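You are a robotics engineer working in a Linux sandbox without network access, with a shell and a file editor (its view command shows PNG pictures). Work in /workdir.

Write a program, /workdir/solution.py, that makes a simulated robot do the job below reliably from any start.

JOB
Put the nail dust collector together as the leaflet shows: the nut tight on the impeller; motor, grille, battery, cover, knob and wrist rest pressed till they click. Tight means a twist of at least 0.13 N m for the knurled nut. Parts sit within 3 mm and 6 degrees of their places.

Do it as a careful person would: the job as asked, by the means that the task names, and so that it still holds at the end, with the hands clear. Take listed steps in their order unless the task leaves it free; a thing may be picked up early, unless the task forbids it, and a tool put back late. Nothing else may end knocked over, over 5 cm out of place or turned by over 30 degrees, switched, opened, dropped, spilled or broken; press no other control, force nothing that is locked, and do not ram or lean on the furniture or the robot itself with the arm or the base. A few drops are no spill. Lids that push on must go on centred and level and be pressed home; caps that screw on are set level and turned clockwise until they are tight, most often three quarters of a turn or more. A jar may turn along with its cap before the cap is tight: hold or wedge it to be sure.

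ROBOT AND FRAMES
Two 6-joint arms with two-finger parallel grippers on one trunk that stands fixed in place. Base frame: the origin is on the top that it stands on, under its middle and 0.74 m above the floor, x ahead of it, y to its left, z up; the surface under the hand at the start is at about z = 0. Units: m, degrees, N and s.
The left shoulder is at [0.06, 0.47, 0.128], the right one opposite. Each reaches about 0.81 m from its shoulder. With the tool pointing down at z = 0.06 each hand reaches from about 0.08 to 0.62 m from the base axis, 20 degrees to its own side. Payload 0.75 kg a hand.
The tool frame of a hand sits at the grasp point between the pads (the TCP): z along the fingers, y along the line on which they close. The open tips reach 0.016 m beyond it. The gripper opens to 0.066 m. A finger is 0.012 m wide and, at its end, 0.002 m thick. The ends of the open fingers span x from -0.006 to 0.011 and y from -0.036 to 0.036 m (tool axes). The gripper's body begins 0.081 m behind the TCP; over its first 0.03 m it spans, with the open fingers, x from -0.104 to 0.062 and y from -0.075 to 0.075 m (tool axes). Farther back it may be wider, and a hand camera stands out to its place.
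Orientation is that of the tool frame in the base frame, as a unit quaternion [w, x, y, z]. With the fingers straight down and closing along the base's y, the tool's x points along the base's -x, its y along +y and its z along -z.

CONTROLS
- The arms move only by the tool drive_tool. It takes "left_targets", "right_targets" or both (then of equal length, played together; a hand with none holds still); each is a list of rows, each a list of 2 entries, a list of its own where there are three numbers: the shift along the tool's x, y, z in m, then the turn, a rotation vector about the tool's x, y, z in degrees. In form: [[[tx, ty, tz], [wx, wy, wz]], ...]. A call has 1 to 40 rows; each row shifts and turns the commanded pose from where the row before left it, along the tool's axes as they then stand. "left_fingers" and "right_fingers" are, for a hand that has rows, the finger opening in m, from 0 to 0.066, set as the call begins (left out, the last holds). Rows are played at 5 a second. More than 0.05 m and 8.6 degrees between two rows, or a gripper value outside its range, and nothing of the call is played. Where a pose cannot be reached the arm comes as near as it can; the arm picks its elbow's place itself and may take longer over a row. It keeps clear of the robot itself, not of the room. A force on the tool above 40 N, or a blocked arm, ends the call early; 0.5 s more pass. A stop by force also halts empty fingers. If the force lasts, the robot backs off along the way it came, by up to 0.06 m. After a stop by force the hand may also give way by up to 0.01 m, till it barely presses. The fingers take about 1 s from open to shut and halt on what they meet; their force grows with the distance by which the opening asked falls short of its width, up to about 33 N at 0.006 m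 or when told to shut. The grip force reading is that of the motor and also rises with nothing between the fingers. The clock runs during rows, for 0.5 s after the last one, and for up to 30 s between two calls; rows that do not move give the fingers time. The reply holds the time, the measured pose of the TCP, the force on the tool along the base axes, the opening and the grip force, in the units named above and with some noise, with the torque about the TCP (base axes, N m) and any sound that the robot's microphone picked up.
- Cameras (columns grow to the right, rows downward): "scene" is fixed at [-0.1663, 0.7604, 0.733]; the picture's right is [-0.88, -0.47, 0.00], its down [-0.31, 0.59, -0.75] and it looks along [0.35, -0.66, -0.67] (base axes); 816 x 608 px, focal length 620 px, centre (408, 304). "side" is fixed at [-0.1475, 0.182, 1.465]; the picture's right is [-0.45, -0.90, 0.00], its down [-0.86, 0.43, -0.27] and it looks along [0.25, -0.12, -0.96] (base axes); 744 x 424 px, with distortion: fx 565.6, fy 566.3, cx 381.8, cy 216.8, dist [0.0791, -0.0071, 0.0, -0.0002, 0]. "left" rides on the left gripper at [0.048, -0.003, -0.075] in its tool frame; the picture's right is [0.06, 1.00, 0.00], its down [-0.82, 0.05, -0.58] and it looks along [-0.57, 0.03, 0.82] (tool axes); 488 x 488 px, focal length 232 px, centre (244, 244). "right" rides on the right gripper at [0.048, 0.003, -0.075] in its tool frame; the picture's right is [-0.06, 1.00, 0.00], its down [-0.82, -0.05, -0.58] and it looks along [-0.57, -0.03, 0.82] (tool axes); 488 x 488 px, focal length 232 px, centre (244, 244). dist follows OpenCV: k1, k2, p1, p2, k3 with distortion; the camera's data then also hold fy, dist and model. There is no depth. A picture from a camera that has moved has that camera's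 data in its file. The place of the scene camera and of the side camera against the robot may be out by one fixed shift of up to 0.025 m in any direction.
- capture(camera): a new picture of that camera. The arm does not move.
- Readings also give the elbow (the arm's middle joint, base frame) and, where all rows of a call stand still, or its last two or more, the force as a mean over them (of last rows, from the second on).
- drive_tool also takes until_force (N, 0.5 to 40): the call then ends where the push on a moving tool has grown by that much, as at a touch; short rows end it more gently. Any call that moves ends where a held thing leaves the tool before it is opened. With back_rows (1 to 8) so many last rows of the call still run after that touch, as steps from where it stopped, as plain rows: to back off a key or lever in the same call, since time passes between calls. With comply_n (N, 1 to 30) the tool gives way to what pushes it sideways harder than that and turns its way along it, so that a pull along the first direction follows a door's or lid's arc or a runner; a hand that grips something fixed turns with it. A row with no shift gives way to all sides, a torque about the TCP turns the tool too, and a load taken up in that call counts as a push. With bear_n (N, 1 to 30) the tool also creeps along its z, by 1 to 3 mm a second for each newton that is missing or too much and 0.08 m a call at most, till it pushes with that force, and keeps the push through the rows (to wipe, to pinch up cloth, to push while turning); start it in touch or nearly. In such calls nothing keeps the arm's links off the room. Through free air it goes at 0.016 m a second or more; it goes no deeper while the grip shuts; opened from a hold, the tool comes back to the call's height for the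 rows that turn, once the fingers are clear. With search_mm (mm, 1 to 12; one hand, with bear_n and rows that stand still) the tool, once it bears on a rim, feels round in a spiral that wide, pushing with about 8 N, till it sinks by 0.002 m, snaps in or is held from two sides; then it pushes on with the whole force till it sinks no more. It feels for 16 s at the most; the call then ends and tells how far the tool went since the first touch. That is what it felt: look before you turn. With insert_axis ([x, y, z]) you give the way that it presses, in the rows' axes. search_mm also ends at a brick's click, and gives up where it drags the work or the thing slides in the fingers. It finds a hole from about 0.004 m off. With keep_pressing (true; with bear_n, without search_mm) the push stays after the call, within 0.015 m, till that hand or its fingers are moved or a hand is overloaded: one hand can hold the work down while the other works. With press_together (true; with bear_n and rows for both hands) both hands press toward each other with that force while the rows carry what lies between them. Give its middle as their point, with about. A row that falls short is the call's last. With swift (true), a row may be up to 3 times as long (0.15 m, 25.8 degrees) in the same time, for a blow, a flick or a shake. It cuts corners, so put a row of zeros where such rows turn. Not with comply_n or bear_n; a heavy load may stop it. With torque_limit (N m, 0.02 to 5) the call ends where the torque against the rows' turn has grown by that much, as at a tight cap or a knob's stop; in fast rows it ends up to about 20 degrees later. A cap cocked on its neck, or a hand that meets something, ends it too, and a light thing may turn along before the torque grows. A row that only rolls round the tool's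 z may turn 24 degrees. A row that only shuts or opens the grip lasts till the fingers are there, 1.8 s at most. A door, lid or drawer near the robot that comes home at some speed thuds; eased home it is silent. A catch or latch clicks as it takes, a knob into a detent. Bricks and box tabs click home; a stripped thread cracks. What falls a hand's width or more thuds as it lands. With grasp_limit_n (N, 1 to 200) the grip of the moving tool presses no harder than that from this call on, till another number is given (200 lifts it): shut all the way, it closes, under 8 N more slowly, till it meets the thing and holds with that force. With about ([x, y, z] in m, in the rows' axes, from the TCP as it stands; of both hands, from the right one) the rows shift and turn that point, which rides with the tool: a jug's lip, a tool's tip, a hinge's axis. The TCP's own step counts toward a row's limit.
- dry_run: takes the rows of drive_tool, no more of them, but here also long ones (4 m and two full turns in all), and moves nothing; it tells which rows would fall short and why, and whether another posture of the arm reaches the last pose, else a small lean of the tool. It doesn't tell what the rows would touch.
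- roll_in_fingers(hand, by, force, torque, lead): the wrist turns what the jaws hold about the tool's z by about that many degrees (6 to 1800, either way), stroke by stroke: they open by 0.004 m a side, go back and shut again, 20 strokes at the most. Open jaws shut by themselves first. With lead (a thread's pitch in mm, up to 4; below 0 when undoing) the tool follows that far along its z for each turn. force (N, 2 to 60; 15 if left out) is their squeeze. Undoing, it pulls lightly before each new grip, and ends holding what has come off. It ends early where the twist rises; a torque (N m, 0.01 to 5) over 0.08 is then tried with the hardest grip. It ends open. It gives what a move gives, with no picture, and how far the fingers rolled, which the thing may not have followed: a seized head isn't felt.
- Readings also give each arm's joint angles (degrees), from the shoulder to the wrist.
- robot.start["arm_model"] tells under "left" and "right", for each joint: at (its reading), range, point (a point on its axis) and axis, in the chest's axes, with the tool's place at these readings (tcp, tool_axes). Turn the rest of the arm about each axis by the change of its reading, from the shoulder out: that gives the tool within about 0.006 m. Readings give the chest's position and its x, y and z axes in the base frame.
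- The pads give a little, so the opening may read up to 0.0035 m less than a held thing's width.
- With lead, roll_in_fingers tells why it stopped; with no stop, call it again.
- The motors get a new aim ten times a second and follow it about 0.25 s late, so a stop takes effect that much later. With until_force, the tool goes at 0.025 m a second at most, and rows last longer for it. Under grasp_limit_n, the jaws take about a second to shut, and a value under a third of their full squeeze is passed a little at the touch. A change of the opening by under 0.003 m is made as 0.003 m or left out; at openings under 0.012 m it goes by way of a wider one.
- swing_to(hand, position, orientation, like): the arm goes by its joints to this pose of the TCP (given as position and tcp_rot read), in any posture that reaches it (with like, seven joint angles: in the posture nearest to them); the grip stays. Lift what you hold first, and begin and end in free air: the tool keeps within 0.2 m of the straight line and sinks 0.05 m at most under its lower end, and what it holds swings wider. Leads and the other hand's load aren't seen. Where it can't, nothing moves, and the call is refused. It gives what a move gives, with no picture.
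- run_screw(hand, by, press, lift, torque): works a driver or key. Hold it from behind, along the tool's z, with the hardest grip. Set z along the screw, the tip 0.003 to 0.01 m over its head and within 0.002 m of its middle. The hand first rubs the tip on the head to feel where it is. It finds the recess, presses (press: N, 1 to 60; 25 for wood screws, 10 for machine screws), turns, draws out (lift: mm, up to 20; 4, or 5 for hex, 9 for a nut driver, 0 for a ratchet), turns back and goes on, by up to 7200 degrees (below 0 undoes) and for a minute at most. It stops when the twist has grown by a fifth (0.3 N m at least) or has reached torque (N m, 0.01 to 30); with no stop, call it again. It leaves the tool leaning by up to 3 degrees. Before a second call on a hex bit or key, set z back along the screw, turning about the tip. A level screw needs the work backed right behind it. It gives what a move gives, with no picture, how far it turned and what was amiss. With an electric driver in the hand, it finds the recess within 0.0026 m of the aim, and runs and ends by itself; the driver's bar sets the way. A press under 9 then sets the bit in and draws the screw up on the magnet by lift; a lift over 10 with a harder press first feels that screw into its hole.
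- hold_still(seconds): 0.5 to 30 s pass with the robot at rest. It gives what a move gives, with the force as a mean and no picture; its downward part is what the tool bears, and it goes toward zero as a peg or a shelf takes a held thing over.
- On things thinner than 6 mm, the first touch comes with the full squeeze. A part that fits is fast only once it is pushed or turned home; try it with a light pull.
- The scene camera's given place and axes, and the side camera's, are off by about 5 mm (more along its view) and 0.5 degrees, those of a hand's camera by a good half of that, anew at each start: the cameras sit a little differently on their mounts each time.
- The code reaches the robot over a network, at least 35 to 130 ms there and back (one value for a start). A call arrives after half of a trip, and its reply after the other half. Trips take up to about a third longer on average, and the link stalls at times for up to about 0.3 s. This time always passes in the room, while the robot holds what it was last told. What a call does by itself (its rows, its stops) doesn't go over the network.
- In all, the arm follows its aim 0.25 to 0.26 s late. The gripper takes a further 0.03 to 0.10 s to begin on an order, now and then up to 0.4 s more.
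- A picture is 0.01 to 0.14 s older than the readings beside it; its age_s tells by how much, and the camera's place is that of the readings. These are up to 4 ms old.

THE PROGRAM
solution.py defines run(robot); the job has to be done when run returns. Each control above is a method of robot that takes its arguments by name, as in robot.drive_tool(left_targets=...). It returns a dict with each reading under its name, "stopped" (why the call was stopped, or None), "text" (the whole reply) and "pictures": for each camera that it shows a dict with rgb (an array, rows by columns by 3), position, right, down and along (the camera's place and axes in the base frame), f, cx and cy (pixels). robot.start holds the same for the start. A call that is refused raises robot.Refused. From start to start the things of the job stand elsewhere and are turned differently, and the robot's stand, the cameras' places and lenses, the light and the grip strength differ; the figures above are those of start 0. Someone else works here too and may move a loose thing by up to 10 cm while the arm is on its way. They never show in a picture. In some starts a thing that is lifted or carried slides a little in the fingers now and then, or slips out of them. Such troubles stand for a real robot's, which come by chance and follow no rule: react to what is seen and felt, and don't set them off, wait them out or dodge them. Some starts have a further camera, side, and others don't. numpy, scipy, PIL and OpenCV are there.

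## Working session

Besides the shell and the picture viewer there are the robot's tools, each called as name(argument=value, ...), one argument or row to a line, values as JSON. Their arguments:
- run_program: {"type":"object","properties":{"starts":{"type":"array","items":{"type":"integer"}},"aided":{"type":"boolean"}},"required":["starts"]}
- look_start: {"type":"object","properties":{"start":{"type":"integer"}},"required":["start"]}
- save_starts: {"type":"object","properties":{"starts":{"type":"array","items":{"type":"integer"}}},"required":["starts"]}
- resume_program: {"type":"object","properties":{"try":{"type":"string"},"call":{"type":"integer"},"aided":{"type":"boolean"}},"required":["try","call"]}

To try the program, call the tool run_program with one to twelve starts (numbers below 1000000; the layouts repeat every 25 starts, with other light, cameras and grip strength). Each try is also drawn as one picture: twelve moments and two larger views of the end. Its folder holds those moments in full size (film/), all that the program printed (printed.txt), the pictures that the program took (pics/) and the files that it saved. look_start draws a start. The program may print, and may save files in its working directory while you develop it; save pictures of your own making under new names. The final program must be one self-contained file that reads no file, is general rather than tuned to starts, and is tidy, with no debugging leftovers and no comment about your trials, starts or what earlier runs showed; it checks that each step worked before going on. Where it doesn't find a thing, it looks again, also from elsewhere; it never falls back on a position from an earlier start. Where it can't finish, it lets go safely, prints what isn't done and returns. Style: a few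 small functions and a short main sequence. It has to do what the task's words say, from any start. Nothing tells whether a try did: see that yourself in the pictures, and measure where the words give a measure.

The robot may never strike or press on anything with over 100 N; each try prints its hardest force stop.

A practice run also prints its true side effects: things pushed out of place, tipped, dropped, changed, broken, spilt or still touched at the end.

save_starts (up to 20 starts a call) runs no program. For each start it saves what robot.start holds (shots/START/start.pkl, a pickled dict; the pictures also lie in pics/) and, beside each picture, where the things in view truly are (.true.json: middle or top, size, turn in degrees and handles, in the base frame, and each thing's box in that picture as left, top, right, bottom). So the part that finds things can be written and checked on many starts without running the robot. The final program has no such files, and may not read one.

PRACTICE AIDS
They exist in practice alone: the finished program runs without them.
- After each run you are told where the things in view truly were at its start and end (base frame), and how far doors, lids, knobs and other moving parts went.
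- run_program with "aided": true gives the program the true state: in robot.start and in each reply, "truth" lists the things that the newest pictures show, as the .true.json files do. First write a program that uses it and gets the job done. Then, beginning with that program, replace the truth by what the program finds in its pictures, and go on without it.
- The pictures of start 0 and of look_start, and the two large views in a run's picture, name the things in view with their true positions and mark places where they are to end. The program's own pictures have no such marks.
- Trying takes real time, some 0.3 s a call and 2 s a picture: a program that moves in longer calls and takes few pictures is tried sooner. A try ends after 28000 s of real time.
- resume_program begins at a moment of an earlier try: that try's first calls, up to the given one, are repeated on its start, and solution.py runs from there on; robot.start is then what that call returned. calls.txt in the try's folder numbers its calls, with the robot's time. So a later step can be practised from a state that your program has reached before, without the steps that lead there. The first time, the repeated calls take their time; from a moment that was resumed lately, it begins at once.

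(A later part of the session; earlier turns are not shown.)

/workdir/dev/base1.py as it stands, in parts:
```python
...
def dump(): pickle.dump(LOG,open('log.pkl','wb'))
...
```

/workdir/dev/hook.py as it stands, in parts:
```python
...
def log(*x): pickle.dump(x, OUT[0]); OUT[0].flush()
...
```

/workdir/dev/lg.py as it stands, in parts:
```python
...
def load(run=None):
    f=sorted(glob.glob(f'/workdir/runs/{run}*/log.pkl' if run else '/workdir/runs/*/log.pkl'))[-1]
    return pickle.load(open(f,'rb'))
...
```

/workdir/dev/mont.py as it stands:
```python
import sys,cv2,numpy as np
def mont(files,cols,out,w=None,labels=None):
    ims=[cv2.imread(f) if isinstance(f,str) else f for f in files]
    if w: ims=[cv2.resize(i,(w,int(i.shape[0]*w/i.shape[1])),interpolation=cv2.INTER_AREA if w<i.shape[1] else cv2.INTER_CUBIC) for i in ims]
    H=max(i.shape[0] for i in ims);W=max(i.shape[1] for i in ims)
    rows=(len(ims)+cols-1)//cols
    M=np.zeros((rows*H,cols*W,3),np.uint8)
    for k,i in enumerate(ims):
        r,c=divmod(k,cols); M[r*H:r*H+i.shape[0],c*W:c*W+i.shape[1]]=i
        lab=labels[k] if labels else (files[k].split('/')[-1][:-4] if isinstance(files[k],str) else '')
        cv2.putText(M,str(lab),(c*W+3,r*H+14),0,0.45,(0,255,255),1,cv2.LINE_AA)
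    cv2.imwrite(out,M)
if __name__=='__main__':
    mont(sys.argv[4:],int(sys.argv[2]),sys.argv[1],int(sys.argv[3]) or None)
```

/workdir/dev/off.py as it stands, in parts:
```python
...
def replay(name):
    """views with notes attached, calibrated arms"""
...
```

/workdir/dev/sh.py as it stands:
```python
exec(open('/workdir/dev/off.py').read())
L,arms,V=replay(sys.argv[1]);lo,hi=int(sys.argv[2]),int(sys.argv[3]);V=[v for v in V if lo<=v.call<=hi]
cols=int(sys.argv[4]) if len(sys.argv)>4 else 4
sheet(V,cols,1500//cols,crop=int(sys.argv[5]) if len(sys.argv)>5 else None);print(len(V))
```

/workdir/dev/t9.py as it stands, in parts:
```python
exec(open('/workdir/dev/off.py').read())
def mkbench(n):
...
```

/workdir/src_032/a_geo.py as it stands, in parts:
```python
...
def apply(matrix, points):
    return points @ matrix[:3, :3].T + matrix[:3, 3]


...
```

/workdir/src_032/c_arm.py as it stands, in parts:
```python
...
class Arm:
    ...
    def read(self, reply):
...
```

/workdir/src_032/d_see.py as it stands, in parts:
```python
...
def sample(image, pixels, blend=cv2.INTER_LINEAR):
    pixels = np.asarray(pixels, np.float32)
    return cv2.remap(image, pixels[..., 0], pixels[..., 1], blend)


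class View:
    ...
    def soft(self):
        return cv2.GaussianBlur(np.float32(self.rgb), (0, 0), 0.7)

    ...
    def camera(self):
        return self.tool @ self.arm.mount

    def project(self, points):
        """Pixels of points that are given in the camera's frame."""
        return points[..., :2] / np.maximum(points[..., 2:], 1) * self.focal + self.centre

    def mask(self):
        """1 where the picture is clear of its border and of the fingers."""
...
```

```bash
cd /workdir && OMP_NUM_THREADS=1 python dev/sh.py 032_start64 352 470 5 && python dev/calls.py 032_start64 350 412
```

```text
36
350 l 9 2.4s tips [288.2 130.9 127.5] z [-1.5  1.6] q5 14 F [0.1, -0.3, -2.6] T -0.01 o 44.5 0.0  
351 l 17 4.3s tips [470.9 132.1 125.2] z [ 0.4 -0.5] q5 -84 F [-9.6, 6.1, -3.2] T 0.11 o 65.9 0.0 left_fingers=0.066 grasp_limit_n=200  
    measure battery m0.70 [475.5 131.1   0.3] [ 2.2 -2.2  0.8] [-0.2  0.3 -0.2] 
    near {'found': (array([[  0.59,  -0.8 ,   0.  , 475.53],
       [  0.8 ,   0.59,   0.01, 131.03],
       [ -0.01,  -0.  ,   1.  ,   0.4 ],
       [  0.  ,   0.  ,   0.  ,   1.  ]]), np.float64(0.7080384712516994), np.float64(0.2916047202956181))}
353 l 12 3.6s tips [476.6 127.4  53.9] z [ 0.3 -0.6] q5 -84 F [0.6, -0.7, 1.9] T 0.01 o 48.0 0.1 left_fingers=0.048 grasp_limit_n=200  
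    measure battery m0.76 [475.7 131.6  -0.4] [ 0.1  0.5 -0.7] [ 0.  -0.1  0.1] 
355 l 8 2.5s tips [472.3 129.9  54.6] z [-0.8  0.1] q5 -84 F [-8.1, 5.5, -0.8] T -0.01 o 48.0 0.0  
356 l 8 2.2s tips [475.2 129.3  51.1] z [-0.2 -0.2] q5 -84 F [0.3, -0.6, 2.7] T 0.07 o 48.0 0.1  
357 l 8 2.2s tips [474.2 129.5  50.9] z [-0.4 -0.2] q5 -84 F [0.7, -1.0, 1.6] T 0.02 o 48.0 0.1  
358 l 8 2.2s tips [474.4 129.7  32.7] z [-0.1 -0.3] q5 -84 F [0.3, 0.4, 1.6] T -0.02 o 48.0 0.2  
    measure battery m0.66 [475.6 131.7  -0.7] [-0.1  0.1 -0.4] [ 0.1 -0.1  0.3] 
    pick {'name': 'battery', 'err': array([-0.16, -0.04,  0.39,  0.  , -0.  ,  0.  ])}
360 l 6 2.4s tips [474.3 130.7  31.4] z [-0.3 -0. ] q5 -84 F [4.1, -2.3, 6.6] T -0.06 o 37.4 32.9 left_fingers=0.0 grasp_limit_n=200  
    load battery m0.68 [-1.   0.3 -0.9] [-0.2  1.1 -0.4]
362 l 13 3.4s tips [472.  132.4 131.7] z [-1.2  0.8] q5 -84 F [-7.3, 6.3, -5.5] T -0.05 o 37.4 33.2  
    load battery m0.76 [-0.1 -0.2 -0.6] [ 0.1 -1.8  0.8]
364 l 24 5.8s tips [310.1  29.4 134.1] z [0.2 0.1] q5 64 F [5.4, -9.2, -1.4] T -0.11 o 37.4 33.0  
    load battery m0.80 [ 0.2 -0.   0.3] [-0.2  2.  -0.1]
    hidden {'shown': 29}
366 l 7 2.3s tips [308.  31. 112.] z [1.7 0.3] q5 65 F [6.0, -8.8, -1.8] T -0.03 o 37.4 33.4  
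367 l 8 2.2s tips [304.8  28.6 116.8] z [ 2.5 -1.8] q5 65 F [0.4, -0.5, 0.6] T 0.04 o 37.4 33.1  
368 l 8 2.2s tips [305.7  31.4 111.9] z [ 2.3 -0.8] q5 65 F [-3.3, 5.0, -3.2] T 0.1 o 37.4 33.2  
369 l 8 2.2s tips [307.   28.8 112. ] z [ 2.6 -1.5] q5 65 F [2.1, -2.2, -1.6] T 0.02 o 37.4 33.1  
    load battery m0.84 [1.2 0.1 4. ] [-0.   0.6 -0. ]
    housing  m0.99 [306.3 101.5  -0. ] [-1.  -0.  -0.1] [-0. -0. -0.] 43
371 l 8 2.5s tips [306.5  29.8 112.9] z [ 2.4 -1.1] q5 65 F [-0.1, -1.3, -3.0] T 0.01 o 37.4 32.8  
372 l 8 2.2s tips [306.7  29.  111.7] z [ 2.8 -1. ] q5 65 F [-0.1, -1.4, 0.9] T 0.09 o 37.4 32.9  
373 l 8 2.3s tips [305.6  31.2 111.8] z [ 2.5 -0.3] q5 65 F [-0.6, 1.8, -2.5] T -0.02 o 37.4 32.8  
374 l 8 2.2s tips [306.4  29.8 112.4] z [ 2.8 -0.8] q5 65 F [-1.1, 1.7, -1.8] T -0.04 o 37.4 33.3  
375 l 8 2.2s tips [305.9  27.5 117.9] z [ 2.9 -1.4] q5 65 F [-0.3, 0.1, 0.5] T 0.0 o 0.0 25.6  stopped in row 7 (left hand): the held thing left the tool; the commanded pose is now the measured o
376 l 3 1.7s tips [306.   27.5 118. ] z [ 2.9 -1.4] q5 65 F [-0.4, 1.0, -0.1] T -0.01 o 12.2 0.0 left_fingers=0.012 grasp_limit_n=200  
377 l 6 1.9s tips [304.3  26.5 132.9] z [ 2.  -1.8] q5 65 F [2.0, -3.8, -0.8] T 0.04 o 12.2 0.1  
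378 l 3 1.3s tips [310.6  32.5 141.7] z [ 0.1 -0.4] q5 64 F [-6.0, 7.4, -2.8] T 0.04 o 65.9 0.0 left_fingers=0.066 grasp_limit_n=200  
    housing  m0.89 [306.1 102.    0.2] [-0.2  0.5  0.3] [ 0.2  0.  -0.1] 71
    after {'name': 'battery', 'way': array([-1.18, -1.56,  2.93,  0.01, -0.01,  0.03]), 'match': np.float64(0.5224267207323782)}
380 l 6 2.7s tips [311.   31.8 142.1] z [ 0.1 -0.3] q5 64 F [-1.9, 3.9, -1.9] T 0.08 o 12.2 0.1 left_fingers=0.012 grasp_limit_n=200  
381 l 8 2.2s tips [309.   29.5 112.9] z [ 0.5 -0.1] q5 64 F [1.0, -2.2, 3.5] T 0.02 o 12.2 0.2  
382 l 8 2.2s tips [307.2  29.4 114.3] z [ 2.3 -3.5] q5 64 F [-0.8, -0.9, 4.6] T 0.04 o 12.2 0.2  
383 l 8 2.2s tips [306.1  28.  114.6] z [ 2.1 -4. ] q5 64 F [-0.6, -1.9, 9.5] T 0.08 o 12.2 0.5  
384 l 8 2.2s tips [306.   29.2 114.1] z [ 1.9 -3.6] q5 64 F [-1.6, 1.4, 7.3] T 0.04 o 12.2 0.4  
385 l 8 2.2s tips [305.8  28.2 114.6] z [ 2.  -3.7] q5 64 F [-3.2, 2.8, 8.5] T 0.05 o 12.2 0.1  
386 l 8 2.3s tips [306.9  28.6 114.3] z [ 2.4 -3.9] q5 64 F [-4.2, 3.3, 9.3] T 0.09 o 12.2 0.0  
387 l 8 2.2s tips [306.7  29.  113.9] z [ 2.  -3.7] q5 64 F [-3.6, 4.0, 11.9] T 0.05 o 12.2 0.3  
388 l 15 8.8s tips [300.3  32.1 101.9] z [ 2.3 -2.8] q5 66 F [-0.2, 2.3, 3.2] T -0.04 o 12.2 1.1 bear_n=8 search_mm=2.5  stopped in row 15 (left hand): it sank and bears again, or is held from two sides; the commanded pos
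389 l 11 3.3s tips [301.5  31.4 105.9] z [ 2.6 -3.3] q5 66 F [1.2, -0.1, 1.2] T -0.05 o 12.5 0.1  
390 l 11 3.3s tips [301.3  32.8 101.8] z [ 2.3 -2.8] q5 65 F [1.1, 0.3, 0.2] T 0.0 o 11.5 0.2  
391 l 11 3.4s tips [301.5  33.8 100.6] z [ 2.1 -2.6] q5 66 F [-0.2, 1.9, 1.6] T -0.05 o 11.8 3.9  
392 l 7 2.0s tips [302.   36.1 120.1] z [ 1.9 -1.2] q5 66 F [-1.4, 2.6, -3.4] T 0.08 o 10.6 0.1  
393 l 3 1.3s tips [310.2  32.6 137.5] z [0.1 0. ] q5 64 F [-4.3, 7.2, -2.3] T 0.06 o 65.9 0.0 left_fingers=0.066 grasp_limit_n=200  
    housing  m0.99 [306.3 101.5  -0. ] [ 0.2 -0.5 -0.3] [-0.1 -0.   0.2] 70
    after {'name': 'battery', 'way': array([-0.55, -4.25,  6.16,  0.04, -0.01,  0.  ]), 'match': np.float64(0.5439619416762724)}
395 l 7 3.9s tips [309.1  21.6 169.4] z [0.6 2.5] q5 65 F [-4.8, 11.0, -3.2] T -0.04 o 65.9 0.0 left_fingers=0.066 grasp_limit_n=200  
    measure battery m0.63 [303.2  25.4  43.5] [-1.  -0.4 -2.4] [ 1.7 -0.6 -0.2] 
    near {'found': (None, 0.0, 0.0)}
397 l 12 3.4s tips [305.2  20.6  94.9] z [1.1 4. ] q5 66 F [1.6, -1.3, 2.8] T -0.06 o 48.0 0.1 left_fingers=0.048 grasp_limit_n=200  
    measure battery m0.44 [303.   25.6  43.7] [-0.3  0.1  0.1] [-0.4 -0.6  0.2] 
399 l 8 2.4s tips [303.4  21.6 100.3] z [2.  3.8] q5 67 F [-0.6, -1.2, 1.8] T 0.08 o 48.0 0.1  
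400 l 8 2.2s tips [303.2  21.8  98.1] z [1.6 4. ] q5 67 F [-0.1, 0.4, 2.1] T 0.08 o 48.0 0.2  
401 l 8 2.2s tips [307.2  26.9  83. ] z [2.1 4.4] q5 67 F [0.9, -0.2, 10.9] T -0.03 o 48.6 2.5  
    measure battery m0.38 [303.1  24.6  43.9] [ 0.2 -1.   0.3] [ 0.3 -0.3  0.2] 
    pick {'name': 'battery', 'err': array([-2.66, -3.39, -5.86, -0.01,  0.01, -0.  ])}
403 l 6 2.4s tips [307.2  27.1  82.8] z [2.  4.2] q5 67 F [0.6, -1.2, 12.8] T -0.02 o 48.0 32.9 left_fingers=0.0 grasp_limit_n=200  
    load battery m0.27 [-0.9 -0.2  0.5] [ 0.  -1.1  0.2]
405 l 10 2.9s tips [306.6  26.3 136.5] z [1.4 4.6] q5 66 F [-4.2, 8.8, -5.1] T -0.05 o 42.2 29.8  
    load battery m0.46 [-2.2  0.8 -6.9] [-0.1 -4.3  1.2]
407 l 19 4.7s tips [139.8  46.9 132.8] z [0.2 0.1] q5 -7 F [0.3, -5.2, -2.2] T 0.02 o 41.6 27.9  
    load battery m0.60 [ 0.5 -0.4 -3.1] [-0.3  6.1 -1.6]
409 l 10 2.4s tips [141.4  44.8  56.7] z [ 0.  -1.2] q5 -8 F [-0.3, -1.3, 2.7] T 0.04 o 11.2 0.0  stopped in row 9 (left hand): the held thing left the tool; the commanded pose is now the measured o
410 l 10 2.6s tips [140.5  46.6 130.5] z [-0.2 -1. ] q5 -9 F [-0.7, -0.8, -3.6] T 0.04 o 0.0 25.9  
411 l 27 6.1s tips [298.6 508.9 272.6] z [-9.9 -3. ] q5 1 F [4.6, 0.5, 2.2] T -0.06 o 65.6 0.0 left_fingers=0.066 grasp_limit_n=200  
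```

View /workdir/dev/m.png

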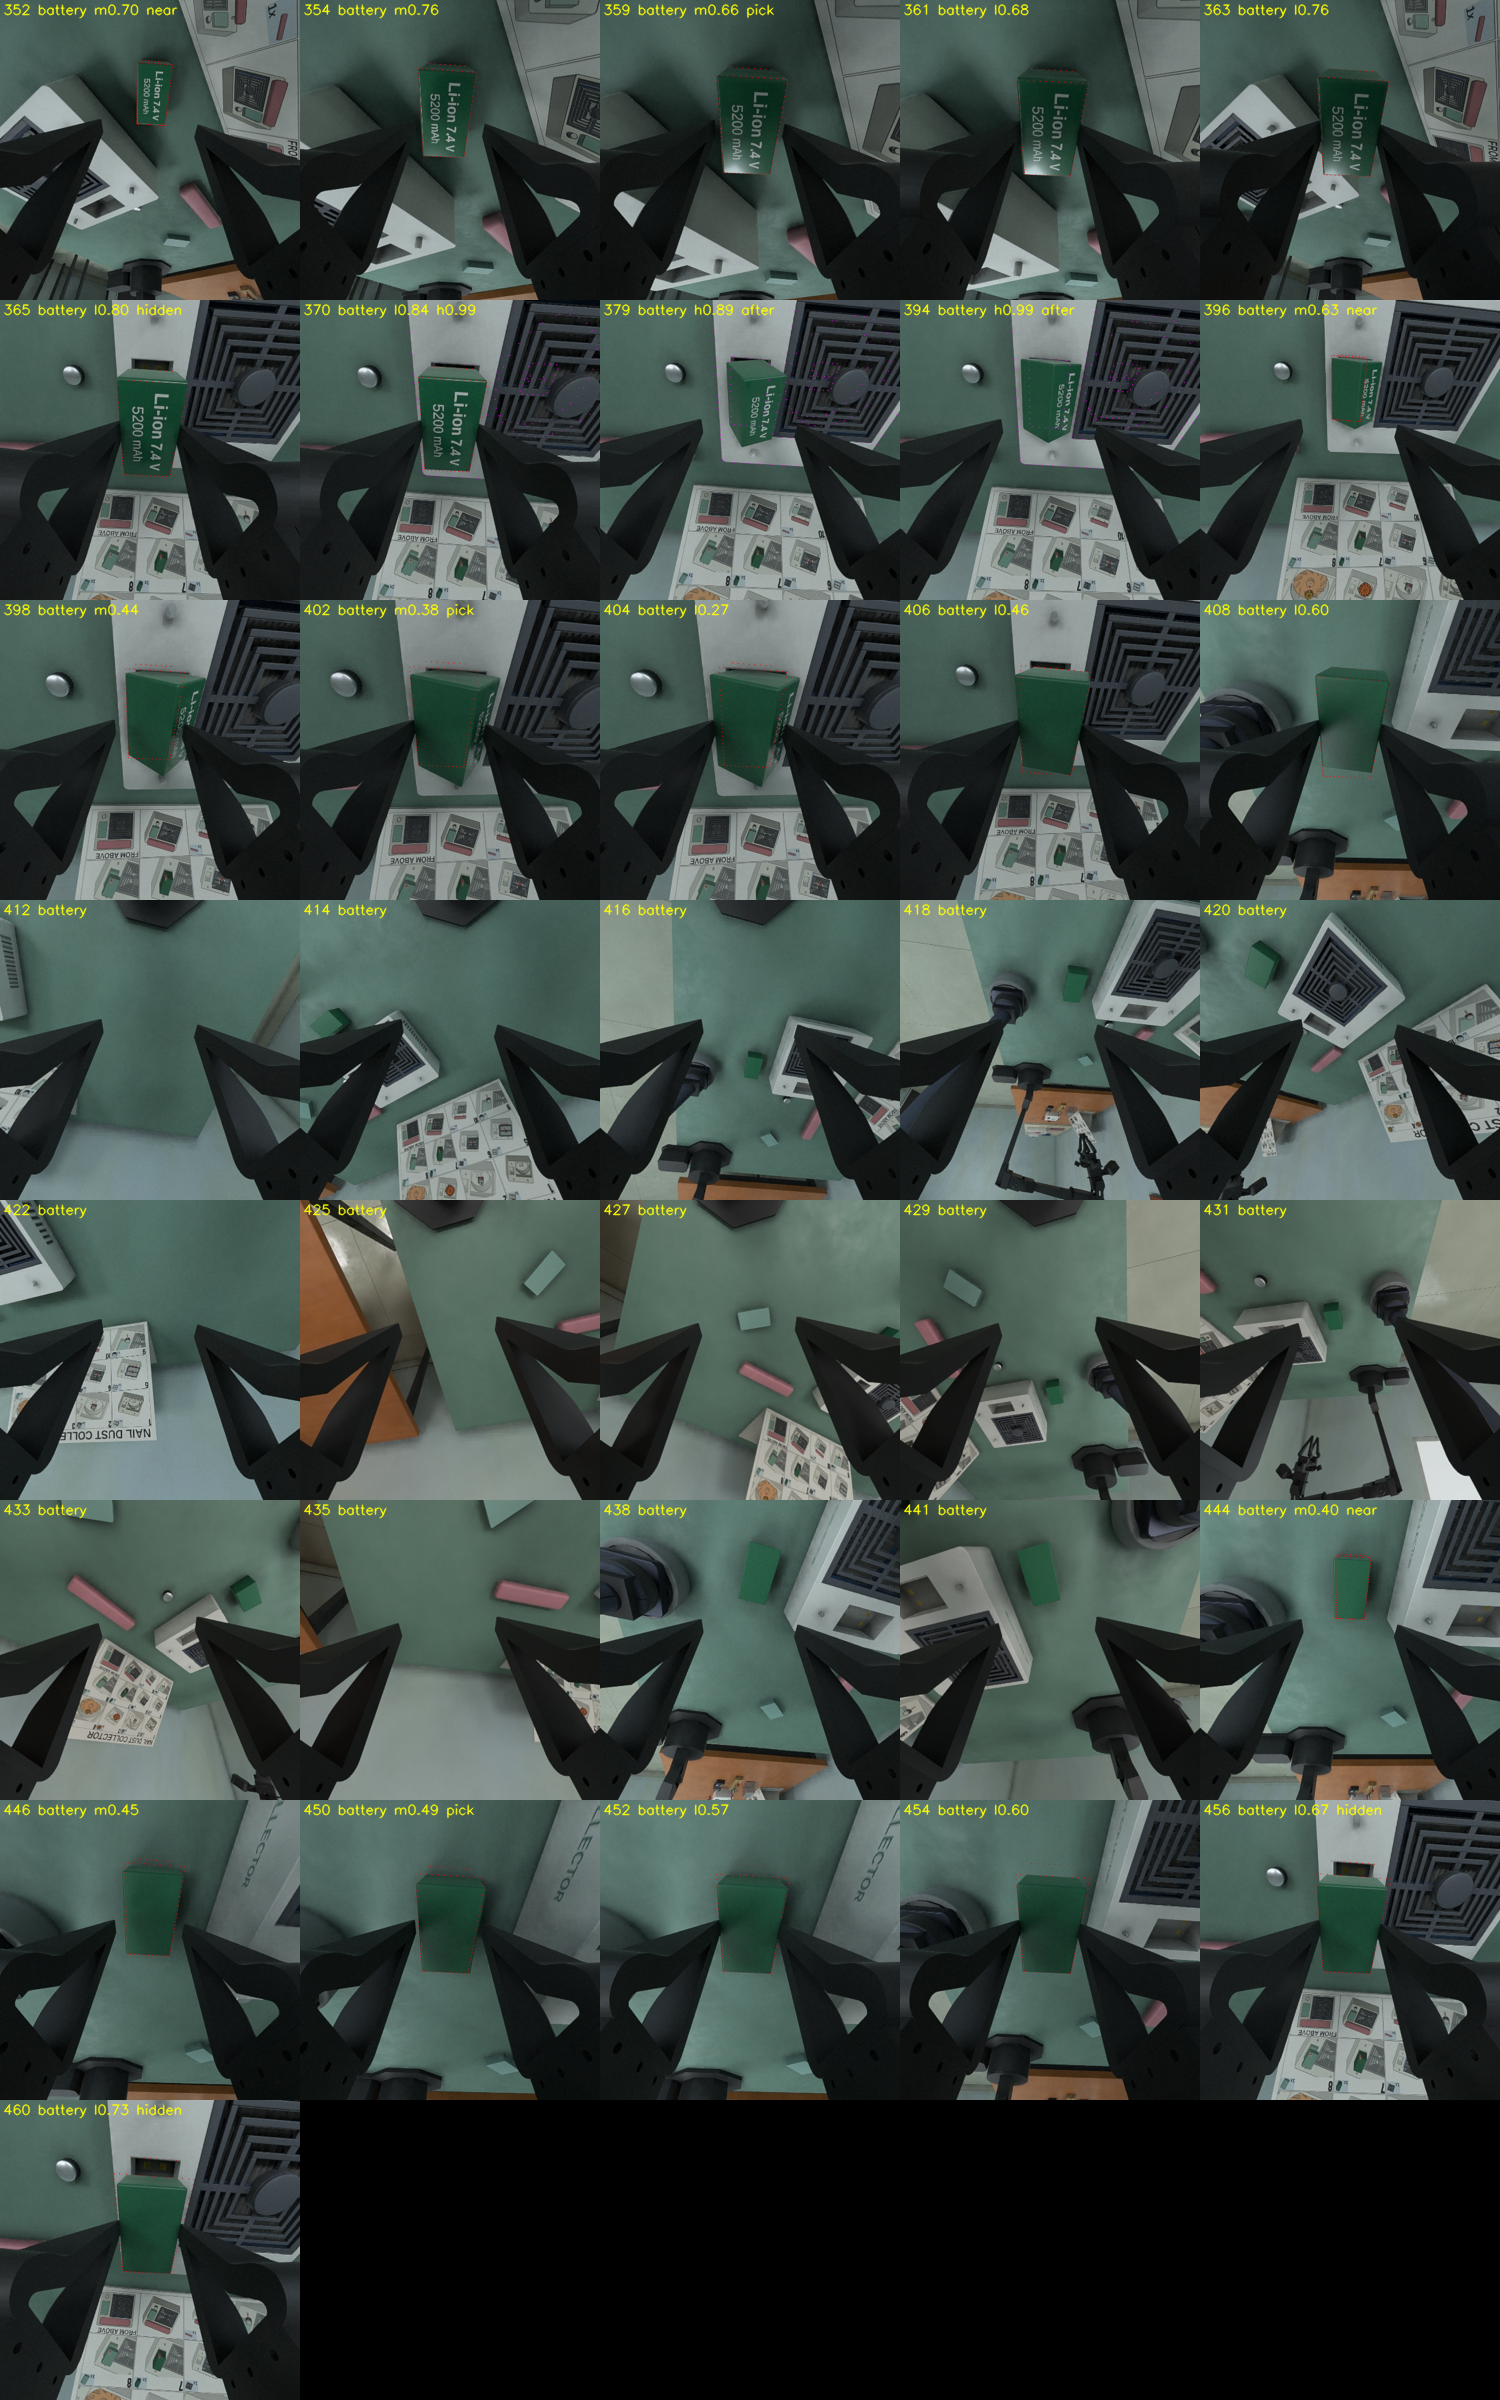

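```bash
cd /workdir && cat dev/off.py && cat dev/t103.py && cat dev/t105.py && ls runs | tr '\n' ' '
```

```text
import sys,pickle,time,glob,os;sys.path.insert(0,'/workdir/dev')
exec(''.join(open(f).read() for f in sorted(glob.glob('/workdir/src/[a-y]_*.py'))))
np.set_printoptions(precision=2,suppress=True,linewidth=170)
from mont import mont
class Stub:
    Refused=Exception
class Lazy(View):
    def __init__(s,arm,p):
        s.arm,s.q,s.opening,s.pic=arm,arm.q.copy(),arm.opening,p;s.rgb=p['rgb'];s.focal,s.centre=p['f'],np.array([p['cx'],p['cy']])-.5
    @property
    @lru_cache(40)
    def free(s):return s.mask()
def readlog(name):
    f=open(f'/workdir/runs/{name}/log.pkl','rb');L=[]
    while True:
        try:x=pickle.load(f)
        except Exception:break
        if isinstance(x,list):return x
        L.append(x)
    return L
def loadrun(name):
    L=readlog(name);r=Stub();r.start=L[0][2]
    arms={s:Arm(r,s) for s in('left','right')};views=[]
    if 'pictures' in r.start and r.start['left_width']>.06:
        for a in arms.values():a.mount=fit_mount(View(a,r.start['pictures'][a.side]))[0]
    n=0
    for k,(name,kw,rep) in enumerate(L[1:],1):
        if name!='note':n+=1
        if name=='capture':
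            a=arms[kw['camera']];p=rep['pictures'][a.side];v=Lazy(a,p);v.call=n;v.tag=L[k+1][1].get('tag') if k+1<len(L) else None;v.truth=rep.get('truth');views.append(v)
        elif rep and 'left_position' in rep:
            for a in arms.values():a.read(rep)
    return L,arms,views
def truth(n):
    out={}
    import json
    for f in glob.glob(f'/workdir/shots/{n%25}/pics/*.true.json'):
        for t in json.load(open(f))['things']:out[t['name'].split()[-1].replace('pack','battery')]=(np.array(t['centre'])*1e3,t['yaw'])
    return out
def bgr(v):return np.uint8(v.rgb[...,::-1]).copy()
def draw(v,items,z=2,crop=None,others=()):
    im=cv2.resize(bgr(v),None,fx=z,fy=z,interpolation=cv2.INTER_CUBIC);U=[]
    for shape,T in items:
        S=v.visible(shape,T,others)
        if not len(S):continue
        u=v.project(apply(inv(v.camera)@T,S[:,:3]));U.append(u)
        for p in u:cv2.circle(im,tuple(np.round(((p+.5)*z-.5)*8).astype(int)),9,(0,0,255),-1,cv2.LINE_AA,3)
    if crop and U:
        u=np.vstack(U);h=int(max(crop,(u.max(0)-u.min(0)).max()/2+8));h=min(h,244);m=np.clip(((u.min(0)+u.max(0))/2).astype(int),h,488-h);im=im[(m[1]-h)*z:(m[1]+h)*z,(m[0]-h)*z:(m[0]+h)*z]
    return im
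def load007(n):
    L,arms,V=loadrun(f'007_start{n}');o,H=pickle.load(open('/workdir/dev/cal007.pkl','rb'))[n]
    for s,a in arms.items():a.offset=o[s]
    return arms,V,H
N007=(0,1,3,4,7,14,17,20,21,23)
def ba(build,p0,free,items,rounds=(4,3,2,2),show=True):
    """items: [view,frame,body,slack,others]; frame is the prior mean"""
    p=dict(p0);xs=[np.zeros(6) if len(it)<6 else it[5] for it in items];nf=len(free)
    for reach in rounds:
        sh=build(**p);A=np.eye(nf)*.05;b=np.zeros(nf);blocks=[];ms=[]
        for it,x in zip(items,xs):
            v,F,B,slack,oth=it[:5];place=F@twist(x)@B;eye=apply(inv(place),v.camera[:3,3]);S=sh.outline(eye)
            vis=v.visible(sh,place,oth);idx=np.array([np.flatnonzero((S==r).all(1))[0] for r in vis],int)
            if len(idx)<12:blocks.append(None);continue
            C=inv(v.camera)@F;e,n,w=v.edges(moved(C@twist(x)@B,S[idx]),reach,2.)
            f=lambda S,x:((v.project(apply(C@twist(x)@B,S[idx,:3]))-e)*n).sum(1)
            r=f(S,x);cols=[]
            for k in free:
                for h in(1e-4,-1e-4):
                    S2=build(**{**p,k:p[k]+h}).outline(eye)
                    if len(S2)==len(S):break
                cols.append((f(S2,x)-r)/h)
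            Jp=np.array(cols).T;Jx=np.array([(f(S,x+np.eye(6)[i]*1e-5)-r)/1e-5 for i in range(6)]).T
            W=w/((.3+.15*reach**1.3)**2+(2*r)**2);Hxx=Jx.T*W@Jx+np.diag(slack**-2.);Hpx=Jp.T*W@Jx;gx=Jx.T*W@r+x/slack**2;Hi=inv(Hxx)
            A+=Jp.T*W@Jp-Hpx@Hi@Hpx.T;b+=Jp.T*W@r-Hpx@Hi@gx;blocks.append((Hi,Hpx,gx));ms.append(np.mean(np.sqrt(w)*np.exp(-(r/.9)**2)))
        d=-np.linalg.solve(A,b)*1.3;p.update({k:p[k]+x for k,x in zip(free,d)})
        xs=[x if bl is None else x-1.3*bl[0]@(bl[2]+bl[1].T@d/1.3) for x,bl in zip(xs,blocks)]
    if show:print(len(items),' '.join(f'{k}={p[k]:.2f}({s:.2f})' for k,s in zip(free,np.sqrt(np.diag(inv(A))))),'match',np.percentile(ms,[10,50,90]))
    return p,[it[1]@twist(x)@it[2] for it,x in zip(items,xs)]
def replay(name):
    """views with notes attached, calibrated arms"""
    L,arms,V=loadrun(name);c=[l[1] for l in L if l[0]=='note' and l[1]['tag'] in('cal','resume')]
    base=0
    if c and c[0]['tag']=='cal':
        for a,o,m in zip(arms.values(),c[0]['o'],c[0]['m']):a.offset=o;a.mount=m
    elif c:
        base=c[0]['mark']['call']
        for a,d in zip(arms.values(),c[0]['mark']['arms']):a.offset=d['offset'];a.mount=d['mount'];a.hue=d['hue']
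    it=iter(V);v=None;nm=''
    for n,kw,rep in L[1:]:
        if n=='capture':v=next(it);v.notes={};v.call+=base;v.name=nm
        elif n=='note' and v is not None:
            v.notes[kw['tag']]=kw;nm=v.name=kw.get('name',nm)
    return L,arms,V
KIT={t.name:t for t in kit()}
def show(v,z=1,crop=None):
    it=[];n=v.notes;lab=f'{v.call} {v.name}'
    if 'measure' in n:it.append((KIT[v.name].shape,n['measure']['place']));lab+=f" m{n['measure']['match']:.2f}"
    if 'load' in n:it.append((KIT[v.name].shape,v.tool@n['load']['grip']));lab+=f" l{n['load']['match']:.2f}"
    im=draw(v,it,z,crop if 'housing' not in n else None)
    if 'housing' in n:
        S=v.visible(KIT['housing'].shape,n['housing']['place'],it);lab+=f" h{n['housing']['match']:.2f}"
        for p in v.project(apply(inv(v.camera)@n['housing']['place'],S[:,:3])):cv2.circle(im,tuple(np.round(((p+.5)*z-.5)*8).astype(int)),9,(255,0,255),-1,cv2.LINE_AA,3)
    return im,lab+' '+' '.join(k for k in n if k not in('measure','load','housing'))
def sheet(V,cols=4,w=400,out='/workdir/dev/m.png',z=2,crop=None):
    r=[show(v,z,crop) for v in V];mont([x[0] for x in r],cols,out,w,[x[1] for x in r])
def note(*a,**k):pass
def say(*a):print(*a)
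exec(open('/workdir/dev/ctx.py').read())
cv2.setNumThreads(1)
for run in sys.argv[1:]:
    L,arms,V=replay(run);r=Stub();r.start=L[0][2];b=Bench(r);b.arms=list(arms.values())
    Ms=pickle.load(open(f'/workdir/runs/{run}/marks.pkl','rb'))[1];out=[];t0=time.process_time()
    for M in Ms:
        if M['tag'].startswith('over'):continue
        vs=[v for v in V if M['call']<v.call<=M['call']+5 and 'measure' in v.notes][:1]
        for v in vs:
            for a,d in zip(b.arms,M['arms']):a.hue=d['hue']
            for k,p in M['places'].items():b.things[k].place=p
            b.fitted=M['fitted'];n=v.notes['measure'];t=b.things[n['name']];t.place=n['prior'];t.inverted=False
            inspect(b,t,v)
            if t.place is None:out.append(f"{v.call}:{t.name}:NONE({n['match']:.2f})");continue
            g=gap(n['place'],t.place)
            if norm(g[:3])>1.5 or norm(g[3:5])>5*DEG or t.inverted:
                tr=v.truth['things'] if isinstance(v.truth,dict) else v.truth
                T={x['name'].split()[-1].replace('pack','battery'):(np.array(x['centre'])*1e3,) for x in tr or ()}
                e=(miss(t.name,n['place'],T),miss(t.name,t.place,T)) if t.name in T else (-1,-1)
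                out.append(f"{v.call}:{t.name}:m{n['match']:.2f} d{norm(g[:3]):.0f}/{norm(g[3:])/DEG:.0f} err{e[0]:.0f}>{e[1]:.0f}"+' INV'*bool(t.inverted))
    print(run,' | '.join(out),'%.0fs'%(time.process_time()-t0),flush=True)
exec(open('/workdir/dev/t9.py').read().split("if __name__")[0])
rng=np.random.default_rng(int(sys.argv[1]))
O='motor impeller nut filter grille battery cover knob rest'.split()
def plan(b,t):
    s=''
    for k in range(6):
        try:p=next_leg(b,t)
        except (GiveUp,Failure):return s+'NONE'
        s+=desc(p,p.thing.place)+f':{p.aim}{p.width:.0f}'
        if p.aim=="seat":break
        s+=f'>({p.goal[0,3]:.0f},{p.goal[1,3]:.0f}) ';p.thing.place=p.goal if p.aim=='shift' else level(p.goal);p.thing.inverted&=p.aim=='shift'
    return s
for i in range(int(sys.argv[2])):
    n=rng.integers(25);b=mkbench(n);kind=['inv','side','wall','well'][i%4];t=b.things['rest' if i%4<2 else 'motor']
    if i%4<2:
        for m in O[:8]:b.fitted[m]=b.things[m].seat
    while True:
        body=t.lies[1 if kind=='side' else 0].poses[0]
        P=at(*(b.housing.place[:2,3]+rng.uniform(-250,150,2)),0,rng.uniform(0,360))@body
        if kind=='well':P=b.housing.place@at(*(WELL+rng.uniform(-18,18,2)),12,rng.uniform(0,360))@body;break
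        g=b.room(apply(P,t.shape.edges[:,:3]),t.name).min()
        h=b.housing.shape.distance(apply(inv(b.housing.place)@P,t.shape.edges[:,:3])).min()
        if g>0 and b.room(P[None,:3,3]+5*Z,t.name).min()>5 and (kind!='wall' or h<3):break
    t.place=P;t.inverted=kind=='inv';t0=time.time();s=plan(b,t)
    print(n,kind,(P[:2,3]-b.housing.place[:2,3]).round(),round(heading(P[:,0])),s,'%.0fs'%(time.time()-t0),flush=True)
003_start0 004_start0 005_start0 006_start11 006_start13 006_start2 007_start0 007_start1 007_start14 007_start17 007_start20 007_start21 007_start23 007_start3 007_start4 007_start7 008_start4 009_start0 010_start0 010_start2 011_start0 012_start0 013_start0 014_start0 015_start0 016_start0 016_start11 016_start2 016_start7 017_start11 018_start0 018_start5 019_start0 020_start0 020_start25 020_start50 021_start1 021_start10 021_start11 021_start12 021_start2 021_start3 021_start4 021_start5 021_start6 021_start7 021_start8 021_start9 022_start11 022_start3 022_start4 022_start5 022_start7 022_start9 023_start1 023_start13 023_start14 023_start2 023_start3 023_start6 023_start7 023_start8 024_start10 024_start12 024_start15 024_start16 024_start17 024_start18 024_start19 024_start20 025_start17 026_start17 026_start21 026_start22 026_start23 026_start24 026_start6 026_start7 026_start8 027_start26 027_start27 027_start28 027_start29 027_start34 027_start35 027_start38 027_start44 028_start30 028_start31 028_start33 028_start36 028_start37 028_start39 028_start40 028_start41 029_start32 029_start42 029_start43 029_start45 029_start46 029_start47 029_start48 029_start49 030_start13 030_start16 030_start19 030_start2 030_start5 030_start9 031_start1 031_start11 031_start15 031_start22 031_start4 031_start7 032_start51 032_start53 032_start54 032_start60 032_start64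 032_start66 032_start70 032_start73 
```

```bash
cd /workdir && cat > dev/t110.py <<'EOF'
exec(open('/workdir/dev/off.py').read())
cv2.setNumThreads(1)
out=[]
for run in sys.argv[2:]:
    try:L,arms,V=replay(run)
    except Exception as e:print(run,e);continue
    for v in V:
        n=getattr(v,'notes',{})
        if v.name=='battery' and ('measure' in n or 'load' in n):
            out.append(dict(run=run,call=v.call,pic=v.pic,camera=v.camera,tool=v.tool,mount=v.arm.mount,opening=v.opening,notes=n,truth=v.truth,side=v.arm.side))
pickle.dump(out,open(sys.argv[1],'wb'));print(len(out))
EOF
(OMP_NUM_THREADS=1 python dev/t110.py /tmp/bat1.pkl $(cd runs; ls -d 023_* 024_* 026_*) &
OMP_NUM_THREADS=1 python dev/t110.py /tmp/bat2.pkl $(cd runs; ls -d 027_* 028_* 032_*) ; wait)
```

```text
206
309
```

```bash
cd /workdir && cat > dev/t111.py <<'EOF'
exec(open('/workdir/dev/off.py').read())
cv2.setNumThreads(1)
D=pickle.load(open('/tmp/bat1.pkl','rb'))+pickle.load(open('/tmp/bat2.pkl','rb'))
class BV(View):
    def __init__(s,d):
        class A:pass
        s.arm=A();s.arm.mount=d['mount'];s.d=d;p=d['pic'];s.opening=d['opening'];s.rgb=p['rgb'];s.focal,s.centre=p['f'],np.array([p['cx'],p['cy']])-.5;s.free=s.mask()
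    tool=property(lambda s:s.d['tool']);camera=property(lambda s:s.d['camera'])
def truez(d):
    tr=d['truth']['things'] if isinstance(d['truth'],dict) else d['truth']
    return [round(t['centre'][2]*1e3) for t in tr or () if 'pack' in t['name']]
if __name__=='__main__' and len(sys.argv)==1:
  ims=[];labs=[]
  for d in D:
    n=d['notes']
    if 'measure' in n and d['opening']>60:
        v=BV(d);P=n['measure']['place']
        pts=np.array([[(x,y,42) for x in np.arange(-27,27.1,1.5)] for y in np.arange(-12,12.1,1.5)])
        px=v.project(apply(inv(v.camera)@P,pts));red=sample(np.log(v.soft[...,0]+6),px);fr=sample(v.free,px)
        a=np.abs(np.diff(red,axis=1));b=np.abs(np.diff(red,2,axis=1))
        print(d['run'],d['call'],truez(d),'m%.2f'%n['measure']['match'],'dist%.0f'%norm(v.camera[:3,3]-P[:3,3]),'free%.2f'%fr.mean(),'%.3f %.3f %.3f'%(a.mean(),np.median(a),b.mean()))
EOF
OMP_NUM_THREADS=1 python dev/t111.py
```

```text
023_start1 434 [21] m0.70 dist210 free1.00 0.263 0.098 0.409
023_start13 352 [21] m0.52 dist218 free1.00 0.225 0.107 0.342
023_start14 367 [21] m0.75 dist216 free1.00 0.239 0.116 0.370
023_start2 335 [21] m0.56 dist216 free1.00 0.238 0.139 0.355
023_start3 346 [21] m0.77 dist215 free1.00 0.208 0.089 0.310
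023_start7 367 [21] m0.67 dist218 free1.00 0.268 0.143 0.416
024_start10 409 [21] m0.44 dist222 free1.00 0.222 0.123 0.321
024_start12 354 [21] m0.57 dist221 free1.00 0.287 0.106 0.467
024_start15 356 [21] m0.67 dist227 free1.00 0.228 0.099 0.367
024_start16 367 [21] m0.49 dist224 free1.00 0.246 0.150 0.362
024_start17 494 [21] m0.61 dist219 free1.00 0.269 0.134 0.417
024_start18 345 [21] m0.62 dist223 free1.00 0.232 0.124 0.332
024_start19 371 [21] m0.63 dist228 free1.00 0.268 0.124 0.424
024_start20 381 [21] m0.61 dist215 free1.00 0.145 0.070 0.200
024_start20 400 [21] m0.73 dist227 free1.00 0.226 0.110 0.326
026_start17 298 [21] m0.64 dist223 free1.00 0.265 0.142 0.405
026_start21 329 [21] m0.59 dist227 free1.00 0.234 0.132 0.341
026_start22 325 [21] m0.54 dist226 free1.00 0.227 0.123 0.327
026_start23 350 [21] m0.80 dist221 free1.00 0.285 0.076 0.476
026_start24 427 [21] m0.50 dist218 free1.00 0.235 0.134 0.345
026_start6 427 [21] m0.51 dist226 free1.00 0.252 0.119 0.388
026_start7 313 [21] m0.69 dist220 free1.00 0.269 0.149 0.418
026_start8 323 [21] m0.68 dist227 free1.00 0.253 0.127 0.397
027_start26 356 [21] m0.63 dist218 free1.00 0.254 0.101 0.384
027_start27 480 [21] m0.53 dist224 free1.00 0.242 0.109 0.375
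027_start28 408 [21] m0.74 dist214 free1.00 0.181 0.095 0.250
027_start28 451 [21] m0.74 dist208 free1.00 0.197 0.093 0.284
027_start29 732 [21] m0.60 dist226 free1.00 0.243 0.105 0.361
027_start35 307 [21] m0.61 dist224 free1.00 0.292 0.097 0.493
027_start35 351 [21] m0.55 dist223 free1.00 0.318 0.104 0.537
027_start35 356 [21] m0.06 dist222 free1.00 0.019 0.014 0.023
027_start35 358 [21] m0.64 dist218 free1.00 0.310 0.112 0.524
027_start38 337 [21] m0.54 dist218 free1.00 0.239 0.122 0.369
027_start38 375 [21] m0.49 dist219 free1.00 0.241 0.118 0.372
027_start44 403 [21] m0.54 dist220 free1.00 0.230 0.131 0.332
028_start30 323 [21] m0.84 dist217 free1.00 0.171 0.080 0.238
028_start33 462 [21] m0.74 dist220 free1.00 0.304 0.100 0.515
028_start36 349 [21] m0.78 dist221 free1.00 0.212 0.086 0.337
028_start37 337 [21] m0.64 dist231 free1.00 0.243 0.093 0.380
028_start39 330 [21] m0.77 dist224 free1.00 0.263 0.117 0.413
028_start40 354 [21] m0.55 dist219 free1.00 0.177 0.095 0.265
028_start41 331 [21] m0.52 dist217 free1.00 0.215 0.127 0.311
032_start51 376 [21] m0.58 dist212 free1.00 0.250 0.113 0.376
032_start53 325 [21] m0.69 dist217 free1.00 0.165 0.096 0.219
032_start54 442 [21] m0.64 dist221 free1.00 0.269 0.109 0.423
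032_start60 322 [21] m0.56 dist225 free1.00 0.256 0.132 0.385
032_start64 352 [21] m0.70 dist221 free1.00 0.272 0.138 0.425
032_start64 396 [79] m0.63 dist221 free1.00 0.022 0.019 0.035
032_start64 444 [19] m0.40 dist225 free1.00 0.016 0.014 0.026
032_start64 605 [19] m0.43 dist222 free1.00 0.017 0.015 0.027
032_start64 650 [19] m0.50 dist211 free1.00 0.012 0.010 0.016
032_start64 653 [19] m0.43 dist224 free1.00 0.009 0.008 0.014
032_start64 700 [19] m0.55 dist232 free1.00 0.011 0.009 0.015
032_start64 718 [19] m0.46 dist217 free1.00 0.014 0.012 0.023
032_start64 720 [19] m0.41 dist222 free1.00 0.017 0.015 0.027
032_start64 872 [19] m0.40 dist224 free1.00 0.019 0.015 0.030
032_start64 878 [19] m0.01 dist219 free1.00 0.006 0.005 0.007
032_start64 880 [19] m0.39 dist215 free1.00 0.009 0.007 0.014
032_start64 990 [19] m0.62 dist213 free1.00 0.008 0.006 0.009
032_start64 993 [19] m0.02 dist223 free1.00 0.029 0.016 0.036
032_start64 995 [19] m0.44 dist217 free1.00 0.023 0.019 0.036
032_start66 342 [21] m0.65 dist216 free1.00 0.286 0.071 0.477
032_start70 370 [21] m0.61 dist212 free1.00 0.175 0.085 0.257
032_start70 420 [21] m0.70 dist216 free1.00 0.257 0.109 0.404
032_start73 340 [21] m0.71 dist222 free1.00 0.259 0.093 0.404
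```

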